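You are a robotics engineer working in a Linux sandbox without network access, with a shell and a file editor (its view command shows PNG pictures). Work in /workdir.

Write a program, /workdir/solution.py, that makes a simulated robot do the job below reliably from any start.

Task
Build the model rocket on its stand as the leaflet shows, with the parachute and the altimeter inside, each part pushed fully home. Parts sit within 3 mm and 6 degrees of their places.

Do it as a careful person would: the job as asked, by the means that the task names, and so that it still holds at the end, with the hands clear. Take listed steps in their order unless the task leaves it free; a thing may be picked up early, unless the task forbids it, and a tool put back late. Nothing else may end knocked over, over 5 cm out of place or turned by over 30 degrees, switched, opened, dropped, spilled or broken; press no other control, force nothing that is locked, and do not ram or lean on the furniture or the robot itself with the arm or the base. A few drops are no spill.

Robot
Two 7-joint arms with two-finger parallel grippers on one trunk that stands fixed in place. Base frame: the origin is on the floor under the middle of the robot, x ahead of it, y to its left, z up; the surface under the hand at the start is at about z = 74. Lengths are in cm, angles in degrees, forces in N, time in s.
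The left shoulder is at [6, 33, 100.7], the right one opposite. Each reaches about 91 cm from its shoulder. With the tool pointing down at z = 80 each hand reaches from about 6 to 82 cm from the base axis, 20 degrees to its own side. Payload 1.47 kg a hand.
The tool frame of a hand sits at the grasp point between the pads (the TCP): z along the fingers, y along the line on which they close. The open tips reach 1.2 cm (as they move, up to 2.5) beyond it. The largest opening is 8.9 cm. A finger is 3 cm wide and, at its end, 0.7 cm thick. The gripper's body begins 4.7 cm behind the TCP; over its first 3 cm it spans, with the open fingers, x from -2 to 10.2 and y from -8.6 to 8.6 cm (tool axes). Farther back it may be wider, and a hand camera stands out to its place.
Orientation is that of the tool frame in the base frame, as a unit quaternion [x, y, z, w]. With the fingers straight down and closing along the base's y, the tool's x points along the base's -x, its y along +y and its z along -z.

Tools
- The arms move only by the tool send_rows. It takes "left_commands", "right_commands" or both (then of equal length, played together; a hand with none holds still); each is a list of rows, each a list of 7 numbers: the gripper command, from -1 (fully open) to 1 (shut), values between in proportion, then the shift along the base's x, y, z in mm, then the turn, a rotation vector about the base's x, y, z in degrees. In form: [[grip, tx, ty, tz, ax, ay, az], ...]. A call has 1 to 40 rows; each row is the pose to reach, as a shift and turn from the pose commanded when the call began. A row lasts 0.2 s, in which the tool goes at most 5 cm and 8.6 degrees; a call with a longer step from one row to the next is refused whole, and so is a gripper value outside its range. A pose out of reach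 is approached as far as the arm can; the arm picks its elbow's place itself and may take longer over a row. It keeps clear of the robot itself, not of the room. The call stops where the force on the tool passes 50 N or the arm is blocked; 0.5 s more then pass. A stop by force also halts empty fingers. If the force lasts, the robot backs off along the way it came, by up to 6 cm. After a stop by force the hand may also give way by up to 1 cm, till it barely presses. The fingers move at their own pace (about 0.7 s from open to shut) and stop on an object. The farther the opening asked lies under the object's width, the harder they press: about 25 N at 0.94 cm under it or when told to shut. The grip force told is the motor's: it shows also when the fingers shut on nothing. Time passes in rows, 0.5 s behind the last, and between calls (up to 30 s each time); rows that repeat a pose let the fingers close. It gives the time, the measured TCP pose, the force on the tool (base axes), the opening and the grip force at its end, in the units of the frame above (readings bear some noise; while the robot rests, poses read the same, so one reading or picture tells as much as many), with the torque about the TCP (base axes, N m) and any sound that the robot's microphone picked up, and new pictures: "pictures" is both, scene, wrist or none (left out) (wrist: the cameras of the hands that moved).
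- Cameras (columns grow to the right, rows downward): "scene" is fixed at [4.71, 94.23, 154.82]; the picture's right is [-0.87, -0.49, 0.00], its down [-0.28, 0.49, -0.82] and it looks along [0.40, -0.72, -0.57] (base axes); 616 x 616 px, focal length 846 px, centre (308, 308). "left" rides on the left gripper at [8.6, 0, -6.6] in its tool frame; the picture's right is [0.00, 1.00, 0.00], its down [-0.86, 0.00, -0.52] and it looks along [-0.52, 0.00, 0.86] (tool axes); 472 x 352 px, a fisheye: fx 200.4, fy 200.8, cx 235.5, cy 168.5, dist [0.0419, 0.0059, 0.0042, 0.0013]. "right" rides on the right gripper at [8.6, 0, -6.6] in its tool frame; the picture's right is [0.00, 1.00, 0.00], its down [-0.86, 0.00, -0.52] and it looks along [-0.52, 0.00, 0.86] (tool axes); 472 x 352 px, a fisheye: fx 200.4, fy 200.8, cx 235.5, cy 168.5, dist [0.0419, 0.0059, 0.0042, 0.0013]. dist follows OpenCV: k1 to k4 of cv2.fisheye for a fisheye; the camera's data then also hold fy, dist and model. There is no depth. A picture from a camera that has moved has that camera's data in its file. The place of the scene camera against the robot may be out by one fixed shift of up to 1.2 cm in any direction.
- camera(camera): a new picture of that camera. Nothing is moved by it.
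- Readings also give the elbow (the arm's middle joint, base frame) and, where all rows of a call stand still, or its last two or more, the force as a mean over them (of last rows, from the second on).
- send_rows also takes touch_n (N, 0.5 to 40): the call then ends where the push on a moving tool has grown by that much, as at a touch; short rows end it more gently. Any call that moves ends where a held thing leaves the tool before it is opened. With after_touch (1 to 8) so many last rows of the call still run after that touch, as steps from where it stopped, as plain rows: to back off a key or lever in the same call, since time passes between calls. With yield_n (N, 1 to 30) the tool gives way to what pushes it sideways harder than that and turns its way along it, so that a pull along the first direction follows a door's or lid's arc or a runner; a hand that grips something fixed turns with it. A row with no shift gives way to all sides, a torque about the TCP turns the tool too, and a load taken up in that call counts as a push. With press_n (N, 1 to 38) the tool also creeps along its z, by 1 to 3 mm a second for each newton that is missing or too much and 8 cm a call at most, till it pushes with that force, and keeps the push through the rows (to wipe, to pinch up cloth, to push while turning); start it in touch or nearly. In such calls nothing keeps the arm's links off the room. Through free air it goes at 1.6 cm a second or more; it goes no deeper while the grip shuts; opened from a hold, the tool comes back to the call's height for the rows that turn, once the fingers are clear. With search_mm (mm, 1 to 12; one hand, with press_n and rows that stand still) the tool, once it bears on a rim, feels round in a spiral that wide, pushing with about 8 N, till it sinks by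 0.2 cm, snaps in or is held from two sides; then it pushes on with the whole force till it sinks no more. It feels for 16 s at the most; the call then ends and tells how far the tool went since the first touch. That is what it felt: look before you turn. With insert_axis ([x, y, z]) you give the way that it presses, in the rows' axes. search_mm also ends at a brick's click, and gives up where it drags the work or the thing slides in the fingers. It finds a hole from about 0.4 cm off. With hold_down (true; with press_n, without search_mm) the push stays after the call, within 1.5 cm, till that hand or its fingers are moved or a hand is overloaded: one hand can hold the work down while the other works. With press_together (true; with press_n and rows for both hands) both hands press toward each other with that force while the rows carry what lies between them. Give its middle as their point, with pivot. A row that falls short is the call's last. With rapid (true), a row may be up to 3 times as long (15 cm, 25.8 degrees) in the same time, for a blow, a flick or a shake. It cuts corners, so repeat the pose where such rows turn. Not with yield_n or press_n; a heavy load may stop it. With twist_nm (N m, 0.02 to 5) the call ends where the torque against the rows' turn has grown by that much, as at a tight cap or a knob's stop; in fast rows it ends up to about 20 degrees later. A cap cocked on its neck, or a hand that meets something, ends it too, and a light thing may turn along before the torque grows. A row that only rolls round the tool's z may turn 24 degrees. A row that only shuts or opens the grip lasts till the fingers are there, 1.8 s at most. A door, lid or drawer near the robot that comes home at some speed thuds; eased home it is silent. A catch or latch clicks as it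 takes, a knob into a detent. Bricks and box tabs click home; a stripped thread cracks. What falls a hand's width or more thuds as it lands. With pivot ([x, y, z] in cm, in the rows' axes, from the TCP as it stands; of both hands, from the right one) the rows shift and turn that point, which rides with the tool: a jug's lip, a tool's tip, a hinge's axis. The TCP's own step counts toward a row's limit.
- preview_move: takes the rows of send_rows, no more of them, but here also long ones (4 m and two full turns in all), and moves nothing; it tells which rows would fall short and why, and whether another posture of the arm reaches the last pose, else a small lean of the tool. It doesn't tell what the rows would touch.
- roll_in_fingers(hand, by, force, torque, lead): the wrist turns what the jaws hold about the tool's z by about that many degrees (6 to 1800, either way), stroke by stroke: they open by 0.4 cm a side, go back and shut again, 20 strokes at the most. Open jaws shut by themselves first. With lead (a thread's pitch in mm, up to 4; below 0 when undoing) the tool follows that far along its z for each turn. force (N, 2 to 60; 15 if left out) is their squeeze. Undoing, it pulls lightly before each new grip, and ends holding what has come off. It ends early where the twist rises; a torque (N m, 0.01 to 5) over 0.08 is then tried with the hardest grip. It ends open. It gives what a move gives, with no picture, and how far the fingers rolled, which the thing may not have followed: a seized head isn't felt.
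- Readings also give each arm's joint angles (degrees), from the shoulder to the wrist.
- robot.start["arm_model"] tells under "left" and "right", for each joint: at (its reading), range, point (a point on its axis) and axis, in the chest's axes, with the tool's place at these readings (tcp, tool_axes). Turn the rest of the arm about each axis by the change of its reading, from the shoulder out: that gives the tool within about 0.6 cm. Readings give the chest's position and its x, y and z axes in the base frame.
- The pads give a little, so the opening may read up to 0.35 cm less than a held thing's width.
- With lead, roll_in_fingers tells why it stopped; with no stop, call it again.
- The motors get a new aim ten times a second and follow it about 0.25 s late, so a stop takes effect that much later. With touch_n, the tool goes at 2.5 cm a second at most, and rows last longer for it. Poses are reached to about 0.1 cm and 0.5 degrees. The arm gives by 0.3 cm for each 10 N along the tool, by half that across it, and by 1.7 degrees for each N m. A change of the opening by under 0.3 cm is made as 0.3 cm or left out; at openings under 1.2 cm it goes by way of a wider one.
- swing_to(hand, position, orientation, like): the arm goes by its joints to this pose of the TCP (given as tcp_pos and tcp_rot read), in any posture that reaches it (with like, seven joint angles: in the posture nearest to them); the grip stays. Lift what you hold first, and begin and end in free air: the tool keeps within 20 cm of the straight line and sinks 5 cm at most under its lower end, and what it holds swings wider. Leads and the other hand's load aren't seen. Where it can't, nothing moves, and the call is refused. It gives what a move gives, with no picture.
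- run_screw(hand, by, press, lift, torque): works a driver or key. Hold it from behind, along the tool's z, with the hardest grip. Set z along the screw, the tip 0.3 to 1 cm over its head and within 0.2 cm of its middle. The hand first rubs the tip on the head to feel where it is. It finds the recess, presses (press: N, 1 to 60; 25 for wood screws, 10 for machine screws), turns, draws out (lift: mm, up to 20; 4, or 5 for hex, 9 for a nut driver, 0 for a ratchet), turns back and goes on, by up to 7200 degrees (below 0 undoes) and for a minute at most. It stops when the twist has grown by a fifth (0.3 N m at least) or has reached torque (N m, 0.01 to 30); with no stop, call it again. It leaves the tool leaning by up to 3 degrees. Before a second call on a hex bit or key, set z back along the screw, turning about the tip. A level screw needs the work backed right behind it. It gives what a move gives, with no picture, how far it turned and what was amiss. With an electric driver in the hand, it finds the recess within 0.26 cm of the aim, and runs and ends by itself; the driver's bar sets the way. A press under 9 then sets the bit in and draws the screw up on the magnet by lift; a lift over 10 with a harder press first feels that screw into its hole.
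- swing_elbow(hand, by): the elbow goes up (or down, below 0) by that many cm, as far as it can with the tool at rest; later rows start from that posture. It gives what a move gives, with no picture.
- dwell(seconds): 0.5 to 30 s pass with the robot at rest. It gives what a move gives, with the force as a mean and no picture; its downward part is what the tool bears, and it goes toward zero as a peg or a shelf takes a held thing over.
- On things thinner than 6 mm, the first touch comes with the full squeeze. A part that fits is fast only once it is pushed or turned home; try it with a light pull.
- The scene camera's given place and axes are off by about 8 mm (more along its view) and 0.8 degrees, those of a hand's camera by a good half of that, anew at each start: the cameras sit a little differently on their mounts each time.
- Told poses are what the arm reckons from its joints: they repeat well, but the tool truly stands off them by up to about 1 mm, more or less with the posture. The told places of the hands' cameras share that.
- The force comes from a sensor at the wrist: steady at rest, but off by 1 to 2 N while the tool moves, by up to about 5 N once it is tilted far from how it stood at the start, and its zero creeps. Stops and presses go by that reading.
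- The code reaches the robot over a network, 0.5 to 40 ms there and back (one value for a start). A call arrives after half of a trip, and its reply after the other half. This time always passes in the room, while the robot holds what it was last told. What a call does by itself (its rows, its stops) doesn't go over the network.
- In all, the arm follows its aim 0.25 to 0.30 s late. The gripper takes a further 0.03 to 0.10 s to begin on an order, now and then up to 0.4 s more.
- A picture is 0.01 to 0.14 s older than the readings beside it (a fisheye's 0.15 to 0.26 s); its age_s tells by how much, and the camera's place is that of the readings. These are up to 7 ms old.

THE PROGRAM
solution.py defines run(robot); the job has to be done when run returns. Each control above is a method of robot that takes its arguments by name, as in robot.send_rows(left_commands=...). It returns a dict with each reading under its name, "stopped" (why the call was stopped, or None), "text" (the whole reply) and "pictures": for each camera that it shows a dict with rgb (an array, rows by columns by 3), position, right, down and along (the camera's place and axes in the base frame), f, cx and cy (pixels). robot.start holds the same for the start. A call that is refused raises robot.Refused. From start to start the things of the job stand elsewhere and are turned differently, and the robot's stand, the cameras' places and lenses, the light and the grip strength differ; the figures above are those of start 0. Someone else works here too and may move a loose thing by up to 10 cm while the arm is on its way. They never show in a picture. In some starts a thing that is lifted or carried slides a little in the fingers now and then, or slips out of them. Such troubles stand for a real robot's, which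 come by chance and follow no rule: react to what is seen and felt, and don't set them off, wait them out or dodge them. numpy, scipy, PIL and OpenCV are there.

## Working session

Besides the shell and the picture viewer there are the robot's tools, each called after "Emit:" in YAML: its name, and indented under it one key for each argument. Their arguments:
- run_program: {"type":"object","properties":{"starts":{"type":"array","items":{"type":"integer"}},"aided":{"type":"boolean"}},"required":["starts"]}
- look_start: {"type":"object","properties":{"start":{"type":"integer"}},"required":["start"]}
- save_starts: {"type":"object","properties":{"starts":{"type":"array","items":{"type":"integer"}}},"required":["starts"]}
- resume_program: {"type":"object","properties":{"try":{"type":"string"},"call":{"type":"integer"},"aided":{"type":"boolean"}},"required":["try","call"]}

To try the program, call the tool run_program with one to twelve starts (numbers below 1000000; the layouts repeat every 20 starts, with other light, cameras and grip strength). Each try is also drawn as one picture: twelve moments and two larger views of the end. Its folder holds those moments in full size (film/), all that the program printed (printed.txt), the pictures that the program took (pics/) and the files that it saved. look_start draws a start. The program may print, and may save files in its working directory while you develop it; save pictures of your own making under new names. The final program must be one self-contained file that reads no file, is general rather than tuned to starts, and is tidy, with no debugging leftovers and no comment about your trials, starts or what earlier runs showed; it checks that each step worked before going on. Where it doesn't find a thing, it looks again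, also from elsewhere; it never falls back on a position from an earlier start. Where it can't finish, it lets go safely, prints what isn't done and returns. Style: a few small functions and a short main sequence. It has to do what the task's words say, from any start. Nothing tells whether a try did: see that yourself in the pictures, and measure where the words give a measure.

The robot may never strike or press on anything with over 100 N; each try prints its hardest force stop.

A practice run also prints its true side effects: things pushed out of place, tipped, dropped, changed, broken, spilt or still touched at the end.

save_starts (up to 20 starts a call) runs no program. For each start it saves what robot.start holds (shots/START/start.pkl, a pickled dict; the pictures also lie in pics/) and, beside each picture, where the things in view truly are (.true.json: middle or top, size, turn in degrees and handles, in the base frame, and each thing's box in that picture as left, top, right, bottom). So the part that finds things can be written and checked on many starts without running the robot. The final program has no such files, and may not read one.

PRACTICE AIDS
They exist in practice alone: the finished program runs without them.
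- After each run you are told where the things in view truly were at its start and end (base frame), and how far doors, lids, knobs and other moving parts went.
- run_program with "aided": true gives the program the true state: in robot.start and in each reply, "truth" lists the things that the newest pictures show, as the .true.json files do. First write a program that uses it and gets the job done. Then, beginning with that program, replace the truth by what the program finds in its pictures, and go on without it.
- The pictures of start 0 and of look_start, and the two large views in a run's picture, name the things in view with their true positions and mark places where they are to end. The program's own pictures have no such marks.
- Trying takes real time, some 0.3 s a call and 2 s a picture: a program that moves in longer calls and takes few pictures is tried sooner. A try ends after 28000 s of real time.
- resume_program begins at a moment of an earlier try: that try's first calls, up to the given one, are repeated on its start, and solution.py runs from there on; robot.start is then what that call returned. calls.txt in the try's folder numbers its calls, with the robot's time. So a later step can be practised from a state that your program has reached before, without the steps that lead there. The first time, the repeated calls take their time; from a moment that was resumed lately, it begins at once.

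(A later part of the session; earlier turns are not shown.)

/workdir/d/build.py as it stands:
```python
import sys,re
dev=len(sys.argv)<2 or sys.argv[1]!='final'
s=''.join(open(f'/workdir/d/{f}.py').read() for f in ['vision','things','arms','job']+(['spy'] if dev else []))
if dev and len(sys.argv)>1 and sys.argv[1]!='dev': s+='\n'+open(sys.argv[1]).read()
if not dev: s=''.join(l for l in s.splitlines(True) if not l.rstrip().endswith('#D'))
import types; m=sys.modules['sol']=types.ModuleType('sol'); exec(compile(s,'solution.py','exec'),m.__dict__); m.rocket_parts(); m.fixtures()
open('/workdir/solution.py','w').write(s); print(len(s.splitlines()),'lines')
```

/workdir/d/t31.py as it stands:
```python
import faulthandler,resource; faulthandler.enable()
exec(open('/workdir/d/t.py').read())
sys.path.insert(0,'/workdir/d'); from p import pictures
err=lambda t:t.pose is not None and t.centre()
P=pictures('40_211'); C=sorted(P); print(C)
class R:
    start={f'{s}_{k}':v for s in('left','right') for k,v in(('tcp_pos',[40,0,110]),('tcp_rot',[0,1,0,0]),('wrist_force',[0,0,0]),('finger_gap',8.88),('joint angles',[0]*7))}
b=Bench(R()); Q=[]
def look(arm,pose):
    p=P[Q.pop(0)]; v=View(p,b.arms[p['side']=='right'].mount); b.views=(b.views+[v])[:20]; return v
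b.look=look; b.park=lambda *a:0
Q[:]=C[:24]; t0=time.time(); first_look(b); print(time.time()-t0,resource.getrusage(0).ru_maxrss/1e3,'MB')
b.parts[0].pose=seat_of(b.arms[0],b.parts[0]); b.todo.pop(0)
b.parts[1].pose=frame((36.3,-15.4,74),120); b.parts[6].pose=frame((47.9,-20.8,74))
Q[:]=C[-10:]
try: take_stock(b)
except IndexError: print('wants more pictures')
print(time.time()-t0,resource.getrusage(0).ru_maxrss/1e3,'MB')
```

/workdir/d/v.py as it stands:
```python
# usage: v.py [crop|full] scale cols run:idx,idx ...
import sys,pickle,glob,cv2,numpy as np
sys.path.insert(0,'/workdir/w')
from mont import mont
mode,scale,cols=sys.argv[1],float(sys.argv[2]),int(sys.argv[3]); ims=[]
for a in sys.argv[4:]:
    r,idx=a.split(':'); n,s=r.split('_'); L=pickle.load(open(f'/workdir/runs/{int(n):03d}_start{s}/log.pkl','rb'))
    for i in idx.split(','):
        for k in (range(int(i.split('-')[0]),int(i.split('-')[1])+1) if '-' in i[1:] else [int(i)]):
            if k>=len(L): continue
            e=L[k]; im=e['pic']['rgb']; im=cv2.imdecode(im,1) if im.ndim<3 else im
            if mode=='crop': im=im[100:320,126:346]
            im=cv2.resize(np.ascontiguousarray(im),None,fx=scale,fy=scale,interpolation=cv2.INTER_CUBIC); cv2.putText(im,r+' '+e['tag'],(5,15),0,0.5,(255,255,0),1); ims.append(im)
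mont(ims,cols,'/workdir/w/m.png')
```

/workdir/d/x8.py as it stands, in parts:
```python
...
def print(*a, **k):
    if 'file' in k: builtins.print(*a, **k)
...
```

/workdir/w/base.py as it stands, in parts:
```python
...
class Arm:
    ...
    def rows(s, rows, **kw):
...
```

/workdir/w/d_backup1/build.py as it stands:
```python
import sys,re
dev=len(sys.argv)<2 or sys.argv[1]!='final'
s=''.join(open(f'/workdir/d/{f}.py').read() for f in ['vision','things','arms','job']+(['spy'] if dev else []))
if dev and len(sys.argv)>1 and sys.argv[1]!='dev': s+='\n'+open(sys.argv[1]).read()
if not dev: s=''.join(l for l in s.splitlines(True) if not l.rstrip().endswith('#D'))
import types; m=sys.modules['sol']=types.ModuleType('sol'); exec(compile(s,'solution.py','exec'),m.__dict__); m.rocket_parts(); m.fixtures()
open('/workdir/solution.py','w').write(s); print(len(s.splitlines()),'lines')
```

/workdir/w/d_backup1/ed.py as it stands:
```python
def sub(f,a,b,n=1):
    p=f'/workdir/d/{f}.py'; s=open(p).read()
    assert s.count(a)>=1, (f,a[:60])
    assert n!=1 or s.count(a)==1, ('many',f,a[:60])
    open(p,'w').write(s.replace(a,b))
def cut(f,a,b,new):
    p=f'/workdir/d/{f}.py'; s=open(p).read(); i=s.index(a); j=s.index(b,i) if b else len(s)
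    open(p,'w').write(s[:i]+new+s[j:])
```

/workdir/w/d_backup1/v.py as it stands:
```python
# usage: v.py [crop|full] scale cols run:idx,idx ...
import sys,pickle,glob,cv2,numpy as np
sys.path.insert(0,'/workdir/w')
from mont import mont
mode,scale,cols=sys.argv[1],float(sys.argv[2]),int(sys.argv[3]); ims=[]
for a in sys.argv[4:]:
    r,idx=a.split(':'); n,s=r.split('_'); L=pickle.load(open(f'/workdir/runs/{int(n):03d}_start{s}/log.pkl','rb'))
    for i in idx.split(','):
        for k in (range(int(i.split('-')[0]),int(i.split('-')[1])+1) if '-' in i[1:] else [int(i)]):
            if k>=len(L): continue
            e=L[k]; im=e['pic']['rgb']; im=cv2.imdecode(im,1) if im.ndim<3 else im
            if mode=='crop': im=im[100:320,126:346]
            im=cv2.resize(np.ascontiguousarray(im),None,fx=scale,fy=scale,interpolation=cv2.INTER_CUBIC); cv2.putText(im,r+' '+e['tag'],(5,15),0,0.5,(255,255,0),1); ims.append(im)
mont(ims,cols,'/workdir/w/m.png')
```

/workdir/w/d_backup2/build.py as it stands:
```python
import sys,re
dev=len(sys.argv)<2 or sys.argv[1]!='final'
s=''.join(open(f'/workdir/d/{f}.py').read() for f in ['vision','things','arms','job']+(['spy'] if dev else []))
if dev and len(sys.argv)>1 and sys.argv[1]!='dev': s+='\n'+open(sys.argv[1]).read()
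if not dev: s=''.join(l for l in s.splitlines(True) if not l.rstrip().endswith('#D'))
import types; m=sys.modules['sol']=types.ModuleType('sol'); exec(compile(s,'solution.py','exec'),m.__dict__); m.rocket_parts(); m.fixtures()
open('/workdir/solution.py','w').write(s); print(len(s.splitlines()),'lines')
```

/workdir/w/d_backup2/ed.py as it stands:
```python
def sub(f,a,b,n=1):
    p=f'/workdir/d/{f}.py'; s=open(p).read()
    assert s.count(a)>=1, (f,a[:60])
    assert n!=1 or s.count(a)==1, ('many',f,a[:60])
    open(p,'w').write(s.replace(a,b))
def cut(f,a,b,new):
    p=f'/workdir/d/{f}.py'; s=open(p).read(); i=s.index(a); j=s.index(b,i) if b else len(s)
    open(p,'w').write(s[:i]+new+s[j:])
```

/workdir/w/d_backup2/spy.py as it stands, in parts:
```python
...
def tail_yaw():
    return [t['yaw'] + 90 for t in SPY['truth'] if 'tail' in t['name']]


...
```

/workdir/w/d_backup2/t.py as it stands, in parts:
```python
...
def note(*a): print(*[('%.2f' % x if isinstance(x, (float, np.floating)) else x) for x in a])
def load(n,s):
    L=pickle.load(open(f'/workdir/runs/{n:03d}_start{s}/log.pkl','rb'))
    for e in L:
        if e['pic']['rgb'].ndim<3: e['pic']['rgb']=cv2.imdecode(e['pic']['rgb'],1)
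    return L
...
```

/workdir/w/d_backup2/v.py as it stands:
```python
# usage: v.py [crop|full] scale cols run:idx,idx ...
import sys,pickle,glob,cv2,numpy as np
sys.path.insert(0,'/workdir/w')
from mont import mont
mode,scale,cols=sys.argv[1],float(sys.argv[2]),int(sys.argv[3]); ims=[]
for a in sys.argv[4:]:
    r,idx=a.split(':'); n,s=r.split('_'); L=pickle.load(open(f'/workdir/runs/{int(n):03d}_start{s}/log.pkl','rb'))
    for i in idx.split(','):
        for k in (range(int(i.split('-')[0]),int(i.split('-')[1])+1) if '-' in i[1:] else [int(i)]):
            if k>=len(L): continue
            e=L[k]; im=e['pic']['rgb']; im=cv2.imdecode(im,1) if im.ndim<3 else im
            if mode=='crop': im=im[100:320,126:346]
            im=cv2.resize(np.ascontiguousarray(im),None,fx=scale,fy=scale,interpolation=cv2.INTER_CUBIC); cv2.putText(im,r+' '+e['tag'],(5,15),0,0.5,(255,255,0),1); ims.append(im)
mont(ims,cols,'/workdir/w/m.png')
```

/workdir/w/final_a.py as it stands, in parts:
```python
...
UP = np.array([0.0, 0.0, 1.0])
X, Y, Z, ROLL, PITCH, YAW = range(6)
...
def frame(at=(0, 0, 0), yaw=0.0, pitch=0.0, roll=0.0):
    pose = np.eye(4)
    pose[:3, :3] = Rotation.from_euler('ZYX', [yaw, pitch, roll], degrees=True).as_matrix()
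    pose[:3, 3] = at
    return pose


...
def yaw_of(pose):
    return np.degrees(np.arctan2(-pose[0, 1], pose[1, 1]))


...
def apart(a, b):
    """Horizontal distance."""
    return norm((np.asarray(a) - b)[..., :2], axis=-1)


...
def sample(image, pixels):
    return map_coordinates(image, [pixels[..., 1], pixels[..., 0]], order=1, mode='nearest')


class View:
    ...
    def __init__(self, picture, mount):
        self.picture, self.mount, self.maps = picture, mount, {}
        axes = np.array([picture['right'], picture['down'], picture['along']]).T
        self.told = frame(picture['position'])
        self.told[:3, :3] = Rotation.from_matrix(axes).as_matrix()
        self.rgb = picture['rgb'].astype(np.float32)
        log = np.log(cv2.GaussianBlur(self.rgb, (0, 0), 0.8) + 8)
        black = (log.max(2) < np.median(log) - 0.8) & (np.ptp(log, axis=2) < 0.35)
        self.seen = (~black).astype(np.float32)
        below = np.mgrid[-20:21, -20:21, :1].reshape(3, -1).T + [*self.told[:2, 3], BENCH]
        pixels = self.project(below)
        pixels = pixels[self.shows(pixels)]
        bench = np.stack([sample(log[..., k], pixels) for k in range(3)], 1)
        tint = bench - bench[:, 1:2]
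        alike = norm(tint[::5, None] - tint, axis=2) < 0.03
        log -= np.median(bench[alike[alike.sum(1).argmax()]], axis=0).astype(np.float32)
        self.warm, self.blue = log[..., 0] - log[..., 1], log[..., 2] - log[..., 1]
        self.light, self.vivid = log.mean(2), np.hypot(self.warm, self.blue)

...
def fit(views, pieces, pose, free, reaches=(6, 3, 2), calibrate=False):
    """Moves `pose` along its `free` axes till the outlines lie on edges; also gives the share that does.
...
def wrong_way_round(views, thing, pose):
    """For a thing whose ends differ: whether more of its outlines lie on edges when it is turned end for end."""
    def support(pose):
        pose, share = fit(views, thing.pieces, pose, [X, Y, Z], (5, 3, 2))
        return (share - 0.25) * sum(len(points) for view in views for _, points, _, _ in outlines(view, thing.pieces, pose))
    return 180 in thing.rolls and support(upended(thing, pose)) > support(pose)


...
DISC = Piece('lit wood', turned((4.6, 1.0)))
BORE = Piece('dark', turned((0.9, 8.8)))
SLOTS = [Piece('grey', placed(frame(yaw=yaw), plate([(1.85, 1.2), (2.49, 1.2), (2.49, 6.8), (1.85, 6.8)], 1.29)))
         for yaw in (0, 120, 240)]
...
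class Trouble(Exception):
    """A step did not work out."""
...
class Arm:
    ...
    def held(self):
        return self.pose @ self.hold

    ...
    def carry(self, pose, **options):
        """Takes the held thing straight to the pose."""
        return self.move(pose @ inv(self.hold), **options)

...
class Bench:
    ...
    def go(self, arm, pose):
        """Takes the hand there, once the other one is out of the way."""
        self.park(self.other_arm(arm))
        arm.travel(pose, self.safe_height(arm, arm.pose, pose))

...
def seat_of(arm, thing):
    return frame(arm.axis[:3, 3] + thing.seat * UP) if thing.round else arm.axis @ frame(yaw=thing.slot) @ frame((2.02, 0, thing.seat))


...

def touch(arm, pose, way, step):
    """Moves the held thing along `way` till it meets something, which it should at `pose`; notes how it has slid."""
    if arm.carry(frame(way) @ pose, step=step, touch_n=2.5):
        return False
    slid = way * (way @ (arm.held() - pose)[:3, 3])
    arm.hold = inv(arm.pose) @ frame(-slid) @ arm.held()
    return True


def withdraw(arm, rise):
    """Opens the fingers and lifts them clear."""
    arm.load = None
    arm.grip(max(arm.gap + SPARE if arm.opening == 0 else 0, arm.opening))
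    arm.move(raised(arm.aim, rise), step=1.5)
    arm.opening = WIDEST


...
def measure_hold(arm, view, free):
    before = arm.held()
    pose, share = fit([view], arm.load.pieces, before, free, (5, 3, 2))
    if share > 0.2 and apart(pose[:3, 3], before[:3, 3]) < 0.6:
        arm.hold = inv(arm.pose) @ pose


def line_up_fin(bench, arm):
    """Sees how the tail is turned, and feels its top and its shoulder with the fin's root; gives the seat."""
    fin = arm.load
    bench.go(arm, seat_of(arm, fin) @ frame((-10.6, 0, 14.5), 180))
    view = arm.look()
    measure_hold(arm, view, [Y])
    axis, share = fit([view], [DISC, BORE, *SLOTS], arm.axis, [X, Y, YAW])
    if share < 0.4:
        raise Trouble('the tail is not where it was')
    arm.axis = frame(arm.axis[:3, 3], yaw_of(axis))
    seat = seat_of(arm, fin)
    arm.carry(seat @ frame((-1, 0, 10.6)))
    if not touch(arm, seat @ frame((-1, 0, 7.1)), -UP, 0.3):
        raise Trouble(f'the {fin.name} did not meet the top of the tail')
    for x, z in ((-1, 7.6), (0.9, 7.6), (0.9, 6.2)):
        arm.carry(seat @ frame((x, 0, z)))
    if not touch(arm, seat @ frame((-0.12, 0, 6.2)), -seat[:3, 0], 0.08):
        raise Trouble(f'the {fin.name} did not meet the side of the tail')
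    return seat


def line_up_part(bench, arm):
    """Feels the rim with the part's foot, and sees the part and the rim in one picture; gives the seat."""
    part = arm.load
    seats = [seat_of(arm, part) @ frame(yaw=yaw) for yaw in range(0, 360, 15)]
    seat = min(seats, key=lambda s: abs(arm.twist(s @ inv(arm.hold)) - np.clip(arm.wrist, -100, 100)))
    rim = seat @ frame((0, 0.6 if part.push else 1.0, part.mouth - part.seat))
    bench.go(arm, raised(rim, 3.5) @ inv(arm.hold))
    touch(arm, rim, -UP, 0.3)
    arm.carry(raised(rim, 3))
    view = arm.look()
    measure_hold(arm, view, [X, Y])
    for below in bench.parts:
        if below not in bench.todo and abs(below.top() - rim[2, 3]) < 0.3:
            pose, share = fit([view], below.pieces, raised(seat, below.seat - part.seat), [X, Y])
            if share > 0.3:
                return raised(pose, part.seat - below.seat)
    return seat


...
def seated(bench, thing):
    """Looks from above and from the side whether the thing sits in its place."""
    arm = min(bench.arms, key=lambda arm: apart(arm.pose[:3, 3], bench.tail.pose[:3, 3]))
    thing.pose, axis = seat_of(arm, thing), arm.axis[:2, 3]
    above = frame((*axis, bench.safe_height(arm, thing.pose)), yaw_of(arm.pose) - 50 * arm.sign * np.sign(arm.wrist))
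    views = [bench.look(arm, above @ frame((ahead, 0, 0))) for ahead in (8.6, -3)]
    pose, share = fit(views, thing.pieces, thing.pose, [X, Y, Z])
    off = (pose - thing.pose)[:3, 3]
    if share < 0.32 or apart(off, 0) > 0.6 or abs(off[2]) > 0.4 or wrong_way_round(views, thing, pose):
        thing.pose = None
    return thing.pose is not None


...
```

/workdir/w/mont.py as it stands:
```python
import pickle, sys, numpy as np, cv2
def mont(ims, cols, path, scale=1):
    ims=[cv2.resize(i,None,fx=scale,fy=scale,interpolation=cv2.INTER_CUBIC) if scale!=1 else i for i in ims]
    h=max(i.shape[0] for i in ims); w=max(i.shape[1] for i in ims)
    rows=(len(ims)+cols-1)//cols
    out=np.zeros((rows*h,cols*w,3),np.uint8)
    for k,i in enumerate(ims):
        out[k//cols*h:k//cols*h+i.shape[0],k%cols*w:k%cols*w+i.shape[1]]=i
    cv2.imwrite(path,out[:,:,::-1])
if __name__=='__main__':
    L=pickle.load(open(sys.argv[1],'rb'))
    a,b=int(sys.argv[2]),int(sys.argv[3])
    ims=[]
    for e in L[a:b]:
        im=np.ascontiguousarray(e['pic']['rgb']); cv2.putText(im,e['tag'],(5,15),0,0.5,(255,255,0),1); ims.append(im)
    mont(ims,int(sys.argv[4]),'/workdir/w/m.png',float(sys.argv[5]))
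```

```bash
cd /workdir && pkill -f 'seq 1 200'; sed -n '161,176p' w/mon.txt | cut -c1-170; grep Mem w/mon.txt | awk '{print $3}' | sort -n | tail -1; python3 -W ignore d/s.py 41 211 216 | cut -c1-170 | head -40
```

```text
== 041_start211
 119  28  fin 1 1 left | in hand fin 1 0.29 [-0. 0.05 0. ] gap 0.40 TRUE [-0.36 -0.02 -0.28] tilt 4
 121  28  fin 1 1 left | touch [ 0. 0. -0.45]
 159  28  fin 1 1 left | entered fin 1 left 4 [-0.06 -0. ]
 354  50  parache left | TROUBLE the parachute does not sit in its place
 530  78  nose ce left | END []
== 041_start216
 110  26  clear  right | confirm clear tube 0.06 [ 1.11 -1.25 0. ] err [-0.68 -7.8 0. ] true [57.3, -5.9, 76.8] tilt 0/0
 110  26  clear  right | TROUBLE the clear tube is not where it was
 150  36  clear  right | seek clear tube err [0.09 0.12 0.29] true [57.3, -5.9, 76.8] tilt 2/0
 159  38  clear  right | confirm clear tube 0.41 [-0.02 0.11 0. ] err [0.15 0.24 0.29] true [57.3, -5.9, 76.8] tilt 2/0
 185  41  fin 1 1 left | touch [ 0. 0. -0.36]
 285  51  fin 3 3 left | touch [ 0. 0. -0.46]
 352  52  fin 3 3 left | touch [ 0. 0. -0.38]
 409  52  fin 3 3 left | TROUBLE the fin 3 does not go in
 488  63  fin 3 3 left | seated fin 3 0.68 [-0.05 0.24 0.16] err [ 0.07 -0.29 0. ] true [45.2, -15.0, 78.2] tilt 0/1 [-3.0]
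 525  68  body t right | seated body tube 0.77 [-0.04 -0.02 0.02] err [0.08 0.15 0. ] true [47.8, -11.0, 85.3] tilt 0/0 [-3.0]
 564  73  parach right | seated parachute 0.42 [0.17 0.03 0.51] err [-0.02 0.15 0. ] true [47.9, -11.0, 85.2] tilt 0/0 [-3.0]
 564  73  parach right | TROUBLE the parachute does not sit in its place
 570  75  parach right | seated parachute 0.51 [ 0.17 0. -0.1 ] err [-0.02 0.15 0. ] true [47.9, -11.0, 85.2] tilt 0/0 [-3.0]
 629  86  couple right | seated coupler 0.82 [-0.02 -0. -0.07] err [0.08 0.15 0.03] true [47.8, -11.0, 90.3] tilt 0/0 [-3.0]
 663  91  altimer left | seated altimeter 0.49 [ 0.05 -0.1 0.12] err [-0.09 0.03 -0.05] true [47.9, -11.1, 92.7] tilt 0/0 [-3.0]
 700  96  clear  right | seated clear tube 0.79 [-0. -0.13 0.01] err [0.08 0.25 0. ] true [47.8, -11.1, 93.8] tilt 0/0 [-3.0]
 736 101  nose ce left | seated nose cone 0.88 [-0.08 -0.04 -0.05] err [ 0.11 -0.07 0.02] true [47.7, -11.0, 99.2] tilt 0/0 [-3.0]
 738 101  nose ce left | END []
```

```bash
cd /workdir && wc -l w/mon.txt; head -20 w/mon.txt | cut -c1-170; awk '$1>=275 && $1<=412' runs/041_start216/out.txt | grep -v '  z ' | cut -c1-170;  awk '$1>=288 && $1<=345' runs/041_start216/out.txt | grep '  z ' | cut -c16-170
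```

```text
1 w/mon.txt
bash: line 201: setsid: command not found
 276  50   467    confirm fin 3 0.84 [-0.06  0.    0.  ] err [ 0.13 -0.06  0.  ] true [34.2, 16.9, 77.3] tilt 0/0
 277  50   469    shut 0.40 [0.4 0.5 0.2]
 283  51   479    in hand fin 3 0.30 [0.   0.09 0.  ] gap 0.40 TRUE [-0.17  0.08 -0.38] tilt 3
 283  51   479    axis 0.69 [-0.05  0.01] -0.27 [0.0]
 285  51   484    touch [ 0.    0.   -0.46] [-0.2  0.4  0.3]
 289  51   493    touch [ 0.1 -0.   0. ] [ 0.  -0.6  0.4]
 350  52   568    in hand fin 3 0.33 [-0. -0.  0.] gap 0.40 TRUE [-0.27 -0.09  0.07] tilt 3
 350  52   568    axis 0.67 [-0.05 -0.  ] -3.16 [-3.0]
 352  52   573    touch [ 0.    0.   -0.38] [0.1 0.6 0.2]
 356  52   582    touch [0.07 0.   0.  ] [-0.5 -0.3  0. ]
 409  52   647 TROUBLE the fin 3 does not go in
 409  52   647 aside fin 3 [ 33.03 -13.68  74.  ] 60.00
      z 81.14 [ 46.76 -12.82] [-0.1  0.1  0.1]
      z 80.90 [ 46.74 -12.84] [-0.1  0.1  0. ]
      z 80.81 [ 46.75 -12.83] [0.  0.2 0.2]
      z 80.62 [ 46.75 -12.85] [0.1 0.  0. ]
      z 80.53 [ 46.75 -12.82] [-0.1  0.1  0.1]
      z 80.45 [ 46.76 -12.83] [-0.2  0.4  1.7]
      z 81.12 [ 46.67 -12.73] [ 0.2  0.4 -0.3]
      z 81.01 [ 46.68 -12.73] [-0.2  0.3  0. ]
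      z 80.78 [ 46.69 -12.75] [-0.2  0.1  0. ]
      z 80.70 [ 46.69 -12.72] [-0.4  0.1  0. ]
      z 80.52 [ 46.69 -12.75] [-0.1  0.1  0.3]
      z 80.44 [ 46.72 -12.78] [0.2 0.  1.3]
      z 81.04 [ 46.87 -12.87] [0.1 0.4 0.2]
      z 80.97 [ 46.96 -12.9 ] [-0.2  0.5  0.2]
      z 80.84 [ 46.87 -12.85] [ 0.  -1.1  1.6]
      z 81.12 [ 46.73 -12.91] [-0.1  0.   0. ]
      z 80.96 [ 46.72 -12.92] [0.3 0.2 0.1]
      z 80.82 [ 46.72 -12.94] [-0.2  0.3  0.8]
      z 80.82 [ 46.73 -12.95] [-0.2  0.2  2.4]
      z 81.15 [ 46.85 -12.74] [-1.6 -1.7  0.5]
      z 80.95 [ 46.87 -12.75] [-0.4 -1.   0.4]
      z 80.86 [ 46.85 -12.76] [-0.5 -0.5  0.5]
      z 80.81 [ 46.88 -12.8 ] [-0.6  0.3  2.8]
      z 81.08 [ 46.59 -12.85] [-0.1  0.2 -0.2]
      z 80.88 [ 46.59 -12.84] [-0.2  0.6 -0.1]
      z 80.81 [ 46.6  -12.86] [0.  0.1 0.5]
      z 80.81 [ 46.61 -12.89] [-0.5  0.7  3.5]
      z 81.12 [ 46.87 -12.96] [-0.1 -0.1  0. ]
      z 80.90 [ 46.87 -12.97] [0.1 0.1 0.2]
      z 80.82 [ 46.9  -12.99] [-0.1  0.1  0.3]
      z 80.83 [ 46.9  -13.04] [-0.3  0.4  3.5]
      z 81.10 [ 46.58 -12.68] [-0.4  0.  -0.2]
      z 81.00 [ 46.56 -12.67] [-0.1  0.2  0. ]
      z 80.80 [ 46.47 -12.65] [-0.3  0.1  0.5]
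      z 80.81 [ 46.48 -12.65] [-0.3  0.3  2.1]
      z 81.14 [ 47.03 -12.98] [ 0.   0.1 -0.1]
      z 81.02 [ 47.02 -12.99] [0.  0.1 0. ]
      z 80.83 [ 47.02 -12.97] [-0.1  0.4  0. ]
      z 80.83 [ 47.04 -12.97] [-0.1  0.2  2.3]
```

```bash
cd /workdir && cat > d/t32.py <<'E'
import glob,re,numpy as np,collections
H=collections.Counter(); rows=[]
for f in sorted(glob.glob('/workdir/runs/02[3-9]*/out.txt')+glob.glob('/workdir/runs/0[34]*/out.txt')):
    cur=None
    for l in open(f):
        m=re.search(r'in hand fin (\d) (\S+) .*?(TRUE.*)?$',l)
        if m: cur=dict(f=f.split('/')[3],fin=m[1],share=m[2],true=m[3],taps=[],z=[],res='-',touch=[]); rows.append(cur); continue
        if cur is None: continue
        m=re.search(r'touch \[(.*?)\]',l)
        if m: cur['touch'].append(max(map(float,m[1].split()),key=abs))
        m=re.search(r' z (\S+) \[.*?\] \[(.*)\]',l)
        if m and cur['res']=='-':
            z,F=float(m[1]),[float(v) for v in m[2].split()]
            if F[2]>0.9: cur['taps'].append(round(80.8-z,2))
        if 'entered fin' in l: cur['res']='in'
        if 'home' in l: cur['res']+=' home '+l.split('home')[1].split()[0]; cur=None
        elif 'TROUBLE' in l: cur=None
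print(len(rows))
for r in rows:
    if len(r['taps'])>1 or any(t>.15 for t in r['taps']) or not r['res'].startswith('in'): print(r['f'],r['fin'],r['share'],r['true'],r['touch'],r['taps'],r['res'])
E
python3 d/t32.py | cut -c1-200
```

```text
99
024_start8 2 0.35 TRUE [-0.02 -0.02 -0.49] tilt 4 [-0.64, 0.14] [0.25, 0.23, 0.0, 0.01, 0.27, 0.0, 0.01, 0.01, 0.03] -
024_start8 2 0.39 TRUE [-0.18 -0.13  0.16] tilt 3 [0.03, -0.0] [-0.37, -0.39, -0.38, -0.37, -0.36, -0.41, -0.36, -0.37, -0.34] -
024_start8 2 0.38 TRUE [-0.22 -0.12 -0.13] tilt 6 [-0.35, 0.04] [-0.01, -0.03, 0.0, -0.03, 0.0, -0.01, -0.01, -0.02, 0.01] -
025_start10 2 0.28 TRUE [ 0.17 -0.04  0.02] tilt 0 [0.08, 0.23] [0.1, -0.01] in home 0.12
025_start12 2 0.33 TRUE [-0.21 -0.05  0.04] tilt 0 [0.05, -0.1] [-0.02, -0.02] in home 0.12
027_start10 1 0.22 TRUE [ 0.93  0.01 -0.38] tilt 0 [] [] -
028_start30 3 0.24 TRUE [-0.16 -0.02  0.01] tilt 0 [0.04, -0.24] [-0.01, 0.0] in home 0.12
029_start34 1 0.29 TRUE [-0.36 -0.01 -0.36] tilt 3 [-0.43, -0.07] [-0.02, -0.01, 0.01, 0.0, 0.0, 0.02, 0.01, -0.01, 0.01] -
041_start211 1 0.29 TRUE [-0.36 -0.02 -0.28] tilt 4 [-0.45, -0.24] [-0.01, -0.01, 0.01, 0.0] in home -0.01
041_start216 3 0.30 TRUE [-0.17  0.08 -0.38] tilt 3 [-0.46, 0.1] [0.35, 0.36, -0.04, -0.02, -0.01, -0.01, -0.03, -0.01, -0.03] -
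041_start216 3 0.33 TRUE [-0.27 -0.09  0.07] tilt 3 [-0.38, 0.07] [-0.02, -0.02, 0.0, -0.01, -0.01, 0.0, -0.01, 0.0, -0.01] -
```

```bash
cd /workdir && python3 - <<'E'
import glob,re,numpy as np,collections
S=collections.defaultdict(list); N=collections.defaultdict(list)
for f in sorted(glob.glob('runs/02[4-9]*/out.txt')+glob.glob('runs/0[34]*/out.txt')):
    for l in open(f):
        m=re.search(r'seated (\D+?)(?: \d)? (\d\.\d+) \[(.*?)\] err \[(.*?)\]',l)
        if m:
            off,e=(np.array(m[k].split(),float) for k in(3,4))
            (S if np.linalg.norm(e)<.6 else N)[m[1]].append((float(m[2]),round(np.hypot(*off[:2]),2),off[2]))
for k in S:
    a=np.array(S[k]); print(k,len(a),'share',np.sort(a[:,0])[:5],'xy',np.sort(a[:,1])[-4:],'z',np.sort(a[:,2])[[0,1,2,-4,-3,-2,-1]])
    if N[k]: print('    not there',len(N[k]),[tuple(map(float,x)) for x in sorted(N[k])[-4:]])
E
python3 -W ignore d/s.py 41 208 218 | cut -c1-170 | grep -v 'seated\|slipped out' | head -40
```

```text
fin 85 share [0.57 0.58 0.61 0.62 0.62] xy [0.25 0.26 0.28 0.32] z [-0.2  -0.2  -0.12  0.19  0.19  0.22  0.3 ]
    not there 32 [(0.04, 1.68, -2.08), (0.05, 0.45, -1.17), (0.05, 0.93, 0.7), (0.05, 2.52, -4.44)]
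body tube 55 share [0.63 0.74 0.75 0.76 0.77] xy [0.13 0.13 0.13 0.14] z [-0.09 -0.09 -0.09  0.02  0.02  0.02  0.02]
    not there 19 [(0.12, 0.21, 0.41), (0.12, 0.21, 0.45), (0.13, 0.13, 0.33), (0.13, 0.31, -0.77)]
parachute 55 share [0.4  0.41 0.41 0.42 0.44] xy [0.4  0.4  0.43 0.44] z [-0.25 -0.22 -0.21 -0.06 -0.06  0.51  0.67]
    not there 17 [(0.1, 1.96, 1.41), (0.15, 0.33, -0.34), (0.16, 0.31, 0.33), (0.21, 0.4, -0.25)]
coupler 29 share [0.77 0.78 0.78 0.81 0.82] xy [0.17 0.17 0.18 0.19] z [-0.1  -0.08 -0.08 -0.01 -0.01  0.01  0.03]
    not there 25 [(0.23, 0.17, 1.03), (0.23, 0.23, 1.16), (0.24, 0.13, 0.02), (0.24, 0.17, 0.84)]
altimeter 30 share [0.43 0.43 0.46 0.46 0.46] xy [0.18 0.21 0.23 0.25] z [-0.06  0.02  0.03  0.14  0.15  0.17  0.19]
    not there 29 [(0.31, 0.16, -1.01), (0.32, 0.11, -1.47), (0.33, 0.09, -1.31), (0.33, 0.11, -1.42)]
clear tube 30 share [0.5  0.58 0.61 0.65 0.65] xy [0.19 0.19 0.2  0.21] z [-0.02 -0.02 -0.02  0.05  0.05  0.05  0.05]
    not there 8 [(0.1, 0.27, 0.22), (0.1, 0.65, -0.49), (0.15, 0.4, 0.51), (0.15, 0.65, -0.68)]
nose cone 30 share [0.78 0.84 0.84 0.84 0.84] xy [0.21 0.23 0.24 0.27] z [-0.1  -0.08 -0.07  0.1   0.1   0.13  0.13]
    not there 10 [(0.03, 0.12, 1.54), (0.03, 0.45, 1.36), (0.03, 0.83, -0.06), (0.08, 3.58, 2.1)]
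== 041_start208
 452  67  nose ce left | >> ['heard: thud', 'stopped in row 3 (left hand): the held thing left the tool; the commanded pose is now the measured one']
 498  79  nose ce left | seek nose cone err [ 0.11 -0.05 0.15] true [60.3, 7.9, 76.0] tilt 90/92
 501  79  nose ce left | grasp nose cone left yaw 83.89 up 1.00 rel 0.00 cost 0.79 room 6.90
 510  81  nose ce left | >> ['stopped in row 5 (left hand): the held thing left the tool; the commanded pose is now the measured one']
 557  93  nose ce left | seek nose cone err [ 0.09 0.02 -0.17] true [62.1, 8.5, 75.9] tilt 93/95
 560  93  nose ce left | grasp nose cone left yaw 82.14 up 0.97 rel 0.00 cost 1.00 room 6.32
 566  94  nose ce left | TROUBLE the fingers met something at the nose cone
 614 106  nose ce left | seek nose cone err [ 0.14 -0.01 0.25] true [62.1, 8.5, 75.9] tilt 90/95
 619 106  nose ce left | grasp nose cone left yaw 83.39 up 0.94 rel -0.34 cost 1.33 room 9
 625 107  nose ce left | TROUBLE the fingers met something at the nose cone
 673 119  nose ce left | seek nose cone err [ 0.11 0.03 -0.18] true [62.1, 8.5, 75.9] tilt 93/95
 679 119  nose c right | grasp nose cone right yaw -98.21 up 0.96 rel 0.00 cost 1.55 room 9
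 738 126  nose c right | END []
== 041_start218
 165  32  fin 2  right | >> ['stopped in row 6 (right hand): the held thing left the tool; the commanded pose is now the measured one']
 225  48  fin 2  right | seek fin 2 err [0.02 0.02 0.1 ] true [34.3, 1.9, 74.3] tilt 90/90
 228  48  fin 2 2 left | grasp fin 2 left yaw 112.58 up 1.00 rel 0.00 cost 0.28 room 3.21
 257  52  fin 2 2 left | >> ['heard: thud', 'stopped in row 8 (right hand): the held thing left the tool; the commanded pose is now the measured one']
 321  68  fin 2 2 left | seek fin 2 err [-0.19 0.21 0.1 ] true [53.1, -6.4, 74.3] tilt 90/90
 324  68  fin 2 2 left | grasp fin 2 left yaw 127.45 up 1.00 rel 0.00 cost 6.15 room 0.36
 332  70  fin 2 2 left | TROUBLE the fin 2 has to be taken anew
 334  70  fin 2 2 left | >> ['heard: thud', 'stopped in row 13 (left hand): the held thing left the tool; the commanded pose is now the measured one']
 394  86  fin 2 2 left | seek fin 2 err [0.1 0.05 0.1 ] true [47.0, 13.5, 74.3] tilt 90/90
 400  86  fin 2  right | grasp fin 2 right yaw -109.07 up 1.00 rel 0.00 cost 1.55 room 2.44
 605 110  couple right | touch [ 0. 0. -0.58]
 712 125  nose ce left | >> ['heard: thud', 'stopped in row 11 (left hand): the held thing left the tool; the commanded pose is now the measured one']
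 758 137  nose ce left | seek nose cone err [ 0.02 0.03 -0.16] true [60.8, 9.1, 75.8] tilt 97/97
 761 137  nose ce left | grasp nose cone left yaw -166.19 up 0.98 rel 0.00 cost 0.70 room 3.78
 821 144  nose ce left | END []
```

```bash
cd /workdir && awk '($1>=560 && $1<=567)||($1>=619 && $1<=626)' runs/041_start208/out.txt | cut -c1-220; awk '($1>=560 && $1<=567)||($1>=619 && $1<=626)' runs/041_start208/joints.txt; python3 d/v.py crop 2 4 41_208:80,94,107,120
```

```text
 560  93   910 grasp nose cone left yaw 82.14 up 0.97 rel 0.00 cost 1.00 room 6.32
 564  94   917    confirm nose cone 0.84 [ 0.    0.06 -0.18] err [ 0.11  0.2  -0.16] true [62.1, 8.5, 75.9] tilt 93/95
 566  94   920 TROUBLE the fingers met something at the nose cone
 619 106  1017 grasp nose cone left yaw 83.39 up 0.94 rel -0.34 cost 1.33 room 9
 623 107  1024    confirm nose cone 0.82 [ 0.   -0.    0.08] err [ 0.08 -0.09  0.25] true [62.1, 8.5, 75.9] tilt 90/95
 625 107  1028 TROUBLE the fingers met something at the nose cone
561 l [61. 13. 85.] [ 11.  30.  12.  97.  -7.  53. -73.] [ 25.  28. 123.] travel go take lift
562 l [61. 13. 85.] [ 15.  24.   8. 110. -16.  35. -63.] [ 22.  28. 125.] travel go take lift
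563 l [61. 13. 83.] [ 15.  26.   7. 111. -18.  33. -62.] [ 23.  28. 125.] travel go take lift
565 l [62. 13. 81.] [ 15.  28.   7. 110. -18.  31. -63.] [ 24.  28. 124.] take lift pick install
566 l [62. 13. 79.] [ 15.  31.   6. 109. -19.  29. -62.] [ 25.  27. 123.] take lift pick install
567 l [62. 13. 79.] [ 15.  31.   6. 109. -19.  29. -62.] [ 25.  27. 123.] grip withdraw let_go run
620 l [63. 15. 85.] [  9.  32.  11.  94.  -7.  54. -75.] [ 26.  29. 123.] travel go take lift
621 l [63. 15. 84.] [ -5.  32.  20.  98.  12.  50. -92.] [ 26.  33. 123.] travel go take lift
622 l [63. 15. 82.] [ -5.  35.  20.  98.  12.  47. -93.] [ 27.  33. 122.] travel go take lift
624 l [63. 14. 80.] [ -4.  37.  20.  98.  11.  45. -94.] [ 28.  33. 121.] take lift pick install
625 l [63. 14. 78.] [ -4.  39.  20.  98.  11.  43. -93.] [ 28.  33. 120.] take lift pick install
626 l [63. 14. 78.] [ -4.  39.  20.  98.  11.  43. -93.] [ 28.  33. 120.] grip withdraw let_go run
```

View /workdir/w/m.png

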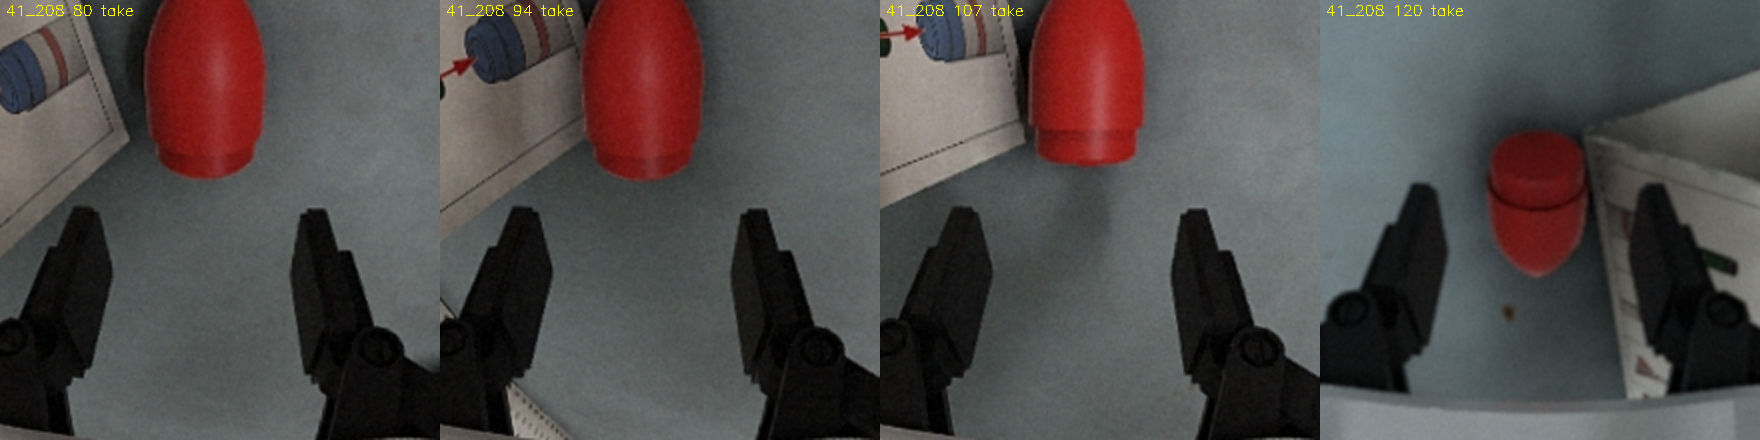

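```bash
cd /workdir && python3 - <<'E'
import sys; sys.path.insert(0,'d')
from ed import *
cut('job','def touch(arm, pose, way, step):','def withdraw(','''def touch(arm, pose, way, step):
    """Moves the held thing along `way` till it meets something, which it should at `pose`; notes and gives how far it has slid."""
    if arm.carry(frame(way) @ pose, step=step, touch_n=2.5):
        return None
    slid = way @ (pose - arm.held())[:3, 3]
    arm.hold = inv(arm.pose) @ frame(slid * way) @ arm.held()
    note('   touch', slid * way @ pose[:3, :3], arm.force)  #D
    return slid


''')
cut('job','def line_up_fin(bench, arm):','def line_up_part(','''def feel_tail(arm, seat, path, way, step):
    """Leads the held fin through the path's points (x, z from its seat), to a touch at the last one."""
    *vias, end = (seat @ frame((x, 0, z)) for x, z in path)
    for via in vias:
        arm.carry(via)
    slid = touch(arm, end, way, step)
    if slid is None:
        raise Trouble(f'the {arm.load.name} did not meet the tail')
    return slid


def line_up_fin(bench, arm):
    """Sees how the tail is turned, and feels it with the fin's tip, foot and root to learn how it hangs; gives the seat."""
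    fin = arm.load
    bench.go(arm, seat_of(arm, fin) @ frame((-10.6, 0, 14.5), 180))
    view = arm.look()
    measure_hold(arm, view, [Y])
    axis, share = fit([view], [DISC, BORE, *SLOTS], arm.axis, [X, Y, YAW])
    note('   axis', share, (inv(arm.axis @ frame(yaw=fin.slot)) @ axis)[:2, 3], yaw_of(axis), tail_yaw())  #D
    if share < 0.4:
        raise Trouble('the tail is not where it was')
    arm.axis = frame(arm.axis[:3, 3], yaw_of(axis))
    seat = seat_of(arm, fin)
    feel_tail(arm, seat, [(-8.8, 10.6), (-8.8, 7.1)], -UP, 0.3)
    tilt = np.degrees(feel_tail(arm, seat, [(-8.8, 8.8), (-1, 8.8), (-1, 7.1)], -UP, 0.3) / 4.9)
    note('   TILT', tilt)  #D
    if abs(tilt) > 1.5:
        arm.hold = arm.hold @ frame(pitch=-tilt)
    feel_tail(arm, seat, [(-1, 7.6), (0.9, 7.6), (0.9, 6.2), (-0.12, 6.2)], -seat[:3, 0], 0.08)
    return seat


''')
sub('job',"""    if share < 0.32 or apart(off, 0) > 0.6 or abs(off[2]) > 0.4 or wrong_way_round(views, thing, pose):""",
"""    if share < 0.32 or apart(off, 0) > 0.6 or abs(off[2]) > (0.4 if thing.push else 1.2) or wrong_way_round(views, thing, pose):""")
sub('vision',"return map_coordinates(image, [pixels[..., 1], pixels[..., 0]], order=1, mode='nearest')","return map_coordinates(image, [pixels[..., 1], pixels[..., 0]], np.float32, order=1, mode='nearest')")
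sub('vision',"""        self.rgb = picture['rgb'].astype(np.float32)
        log = np.log(cv2.GaussianBlur(self.rgb, (0, 0), 0.8) + 8)
        black = (log.max(2) < np.median(log) - 0.8) & (np.ptp(log, axis=2) < 0.35)
        self.seen = (~black).astype(np.float32)
""","""        self.rgb = picture['rgb']
        log = np.log(cv2.GaussianBlur(self.rgb.astype(np.float32), (0, 0), 0.8) + 8)
        black = (log.max(2) < np.median(log) - 0.8) & (np.ptp(log, axis=2) < 0.35)
        self.seen = (~black).astype(np.uint8)
""")
E
grep -n "slid\b" d/s.py; cat d/s.py | head -30; python3 -W ignore d/t31.py 2>&1 | cut -c1-200 | grep -v guess | tail -22
```

```text
# summary of the events of a run
import sys,glob,re
for f in sorted(glob.glob(f'/workdir/runs/{int(sys.argv[1]):03d}_start*/out.txt'),key=lambda f:int(f.split('start')[1].split('/')[0])):
    if len(sys.argv)>2 and f.split('start')[1].split('/')[0] not in sys.argv[2:]: continue
    print('==',f.split('/')[3]); cur=''; last=''
    for l in open(f):
        l=l.rstrip(); w=l[15:].strip()
        v=[[float(x) for x in b.split()] for b in re.findall(r'\[([-\d\. e+]+)\]',w)]
        if w.startswith('grasp'): cur=w[6:12]+w[w.index(' yaw')-6:w.index(' yaw')]
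        show=w.startswith(('TROUBLE','DROP','short','END','EVENT','DRAG','TURN')) or 'Error' in l
        if '>>' in w and 'as much as was asked' not in w and "['stops so far" not in w: show=True
        if w.startswith('seek') and ('holder' not in w or 'NONE' in w): show=True; w=re.sub(r'\[.*?\] ','',w,1)
        if w.startswith('grasp') and float(w.split('rel')[1].split()[0])<0.5: show=True
        if w.startswith('touch') and max(map(abs,v[0]))>0.35: show=True; w=w[:w.index(']')+1]
        if w.startswith('home') and abs(float(w.split()[1]))>0.2: show=True
        if w.startswith('entered') and not re.search(r' [012] \[',w): show=True
        if w.startswith('found') and ('NONE' in w or (v and max(map(abs,v[0][:2]))>0.6)): show=True
        if w.startswith('confirm') and (float(re.search(r' (\d\.\d\d) ',w)[1])<0.45 or max(map(abs,v[0]))>0.6): show=True
        if w.startswith('in hand') and (max(map(abs,v[0]))>0.3 or (w.split()[-2]=='tilt' and int(w.split()[-1])>3)): show=True
        if w.startswith('seated') and (0.1<float(re.search(r' (\d\.\d\d) ',w)[1])<0.35 or (v[-1] and abs(v[-1][0])>2)): show=True
        if w.startswith('>> send_rows []') or (w.startswith('seated') and ' 0.00 ' in w): show=False
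        if show and w[:40]!=last: print(l[:9],cur,'|',re.sub(r' +',' ',w.replace('>> send_rows','>>'))[:150]); last=w[:40]
calibrated left 0.91 [ 0.16 -0.13 -0.62 -0.57 -0.13  0.12] [47.67 -5.94 74.  ] 0.09 0.26
seek fin holder [38.52 12.06 74.8 ] [38.58 12.12 74.8 ]
fins [0.43 0.6  0.54 0.12 0.14 0.12]
found body tube [66.8   9.93 78.5 ]
found parachute [54.11  8.72 76.4 ]
found coupler [ 57.11 -16.38  75.73]
found altimeter [55.15 -4.93 75.65]
found clear tube [ 35.72 -28.61  76.8 ]
found nose cone [50.72 20.3  77.88]
17.644187688827515 415.596 MB
   stock fin 2 0.51 [ 34.85 -12.89  76.5 ]
   stock fin 3 0.25 [36.44 15.99 77.3 ]
   stock body tube 0.41 [66.8   9.93 78.5 ]
   stock parachute 0.78 [54.11  8.72 76.4 ]
   stock coupler 0.76 [ 57.11 -16.38  75.73]
   stock altimeter 0.73 [ 47.9  -20.8   75.65]
   stock clear tube 0.70 [ 35.72 -28.61  76.8 ]
   stock nose cone 0.75 [50.72 20.3  77.88]
seek fin holder [38.45 12.16 74.8 ] [38.51 12.23 74.8 ]
fins [0.4  0.   0.   0.   0.   0.16]
wants more pictures
30.214462995529175 578.764 MB
```

```bash
cd /workdir && sed -i "s/'DRAG','TURN'/'DRAG','TURN','TILT'/" d/s.py && cat > d/x9.py <<'E'
# fins only, believed to hang otherwise than they do
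_pick = pick
def pick(bench, thing):
    if thing.round: bench.todo.clear(); raise Trouble('enough')
    arm = _pick(bench, thing)
    p = {0: 0, 120: 5, 240: -4}[thing.slot]
    arm.hold = arm.hold @ frame(thing.hold, pitch=p) @ frame(-np.array(thing.hold))
    note('EVENT pitch', p)
    return arm
E
python3 d/build.py d/x9.py; nohup sh -c 'for i in $(seq 1 60); do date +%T; free -m | sed -n 2p; ps -eo pid,rss,pcpu,args --sort=-rss | sed -n 2,6p | cut -c1-150; sleep 10; done' > w/mon.txt 2>&1 &
sleep 1; cat /workdir/w/mon.txt
```

```text
1220 lines
15:38:48
Mem:            3984         393        3308          13         517        3591
    1 13768  0.5 /process_api --firecracker-init --addr 0.0.0.0:2024 --max-ws-buffer-size 32768 --block-local-connections --log-vsock-port 5002 --cont
 9548  4128  0.0 sh -c for i in $(seq 1 60); do date +%T; free -m | sed -n 2p; ps -eo pid,rss,pcpu,args --sort=-rss | sed -n 2,6p | cut -c1-150; sleep
 9554  3944  0.0 ps -eo pid,rss,pcpu,args --sort=-rss
  435  3552  0.0 bash /dev/fd/3
```

Emit:
run_program:
  starts: [62,67,74]
  aided: true

```text
start 62: the program ran to its end; ended at 479 s after 299 calls; force stops 0; side effects: none; picture: runs/042_start62/film.png
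truly, at the start (base frame, cm): rocket fin middle [40.3, 19.7, 77.3], turned 3.0 degrees; rocket fin middle [40.5, 15.2, 77.3], turned 3.0 degrees; rocket fin middle [40.8, 10.7, 77.3], turned 3.0 degrees; white body tube middle [53.8, 17.0, 78.5], turned 5.0 degrees; packed parachute middle [23.7, -2.2, 76.4], turned 126.0 degrees; blue coupler middle [55.0, -11.3, 75.7], turned -21.0 degrees; rocket altimeter middle [45.4, 27.3, 75.7], turned -119.0 degrees; clear payload tube middle [55.9, 7.3, 76.8], turned 168.0 degrees; red nose cone middle [29.2, 21.5, 77.8], turned -5.0 degrees; rocket tail middle [43.1, -1.0, 79.0], turned -90.0 degrees; fin holder middle [40.4, 15.2, 74.9], turned -87.0 degrees; folded teal t-shirt middle [38.8, 49.8, 77.1], turned -89.0 degrees; folded teal t-shirt middle [39.1, 50.2, 75.0], turned -91.0 degrees; rocket leaflet middle [74.0, 0.8, 87.3], turned -95.0 degrees
truly, at the end (base frame, cm): rocket fin middle [40.4, -5.1, 78.2], turned -121.0 degrees; rocket fin middle [40.4, 3.2, 78.2], turned 120.0 degrees; rocket fin middle [47.7, -0.9, 78.2], turned 0.0 degrees; white body tube middle [53.8, 17.0, 78.5], turned 5.0 degrees; packed parachute middle [23.7, -2.2, 76.4], turned 126.0 degrees; blue coupler middle [55.0, -11.3, 75.7], turned -21.0 degrees; rocket altimeter middle [45.4, 27.3, 75.7], turned -119.0 degrees; clear payload tube middle [55.9, 7.3, 76.8], turned 168.0 degrees; red nose cone middle [29.2, 21.5, 77.8], turned -5.0 degrees; folded teal t-shirt middle [38.8, 49.8, 77.1], turned -89.0 degrees; folded teal t-shirt middle [39.1, 50.2, 75.0], turned -91.0 degrees
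Trouble: the fin 2 did not meet the tail
Trouble: enough
The rocket is built.

start 67: the program ran to its end; ended at 434 s after 264 calls; force stops 0; side effects: none; picture: runs/042_start67/film.png
truly, at the start (base frame, cm): rocket fin middle [28.9, 8.3, 77.3], turned 2.0 degrees; rocket fin middle [29.0, 3.8, 77.3], turned 2.0 degrees; rocket fin middle [29.1, -0.7, 77.3], turned 2.0 degrees; white body tube middle [44.2, -34.5, 78.5], turned 120.0 degrees; packed parachute middle [31.1, -10.0, 76.4], turned 28.0 degrees; blue coupler middle [49.8, -13.4, 75.7], turned -159.0 degrees; rocket altimeter middle [56.7, 22.3, 75.7], turned 112.0 degrees; clear payload tube middle [28.5, -30.5, 76.8], turned -78.0 degrees; red nose cone middle [44.0, 6.7, 77.8], turned -174.0 degrees; rocket tail middle [43.1, -11.0, 79.0], turned -90.0 degrees; folded teal t-shirt middle [38.8, 39.8, 77.1], turned -89.0 degrees; rocket leaflet middle [70.3, -10.6, 87.3], turned -83.0 degrees; folded teal t-shirt middle [39.1, 40.2, 75.0], turned -91.0 degrees; fin holder middle [28.9, 3.7, 74.9], turned -88.0 degrees
truly, at the end (base frame, cm): rocket fin middle [40.4, -15.2, 78.2], turned -120.0 degrees; rocket fin middle [40.4, -6.8, 78.2], turned 120.0 degrees; rocket fin middle [47.6, -11.0, 78.2], turned 0.0 degrees; white body tube middle [44.2, -34.5, 78.5], turned 120.0 degrees; packed parachute middle [31.1, -10.0, 76.4], turned 28.0 degrees; blue coupler middle [40.2, -25.6, 75.8], turned -12.0 degrees; clear payload tube middle [28.5, -30.5, 76.8], turned -78.0 degrees; red nose cone middle [44.0, 6.7, 77.8], turned -174.0 degrees; folded teal t-shirt middle [38.8, 39.8, 77.1], turned -89.0 degrees; folded teal t-shirt middle [39.1, 40.2, 75.0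], turned -91.0 degrees
Trouble: enough
The rocket is built.

start 74: the program ran to its end; ended at 430 s after 260 calls; force stops 0; side effects: none; picture: runs/042_start74/film.png
truly, at the start (base frame, cm): rocket fin middle [45.3, 26.9, 77.3], turned -2.0 degrees; rocket fin middle [45.2, 22.4, 77.3], turned -2.0 degrees; rocket fin middle [45.1, 17.9, 77.3], turned -2.0 degrees; white body tube middle [41.5, -0.8, 78.5], turned -45.0 degrees; packed parachute middle [56.0, 10.6, 76.4], turned 149.0 degrees; blue coupler middle [47.9, -15.8, 75.7], turned 133.0 degrees; rocket altimeter middle [68.6, -13.1, 75.7], turned 26.0 degrees; clear payload tube middle [61.9, -4.9, 76.8], turned -19.0 degrees; red nose cone middle [55.7, -15.3, 77.8], turned 56.0 degrees; rocket tail middle [53.1, -1.0, 79.0], turned -90.0 degrees; fin holder middle [45.1, 22.4, 74.9], turned -92.0 degrees
truly, at the end (base frame, cm): rocket fin middle [50.4, -5.2, 78.2], turned -119.0 degrees; rocket fin middle [50.3, 3.1, 78.2], turned 121.0 degrees; rocket fin middle [57.6, -0.9, 78.2], turned 1.0 degrees; white body tube middle [41.5, -0.8, 78.5], turned -45.0 degrees; packed parachute middle [56.0, 10.6, 76.4], turned 149.0 degrees; blue coupler middle [47.9, -15.8, 75.7], turned 133.0 degrees; rocket altimeter middle [68.6, -13.1, 75.7], turned 26.0 degrees; clear payload tube middle [53.1, -24.9, 76.8], turned -60.0 degrees; red nose cone middle [55.7, -15.3, 77.8], turned 56.0 degrees; folded teal t-shirt middle [48.8, 49.8, 77.1], turned -89.0 degrees; folded teal t-shirt middle [49.1, 50.2, 75.0], turned -91.0 degrees; fin holder middle [45.2, 22.7, 74.9], turned -91.0 degrees
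Trouble: enough
The rocket is built.
```

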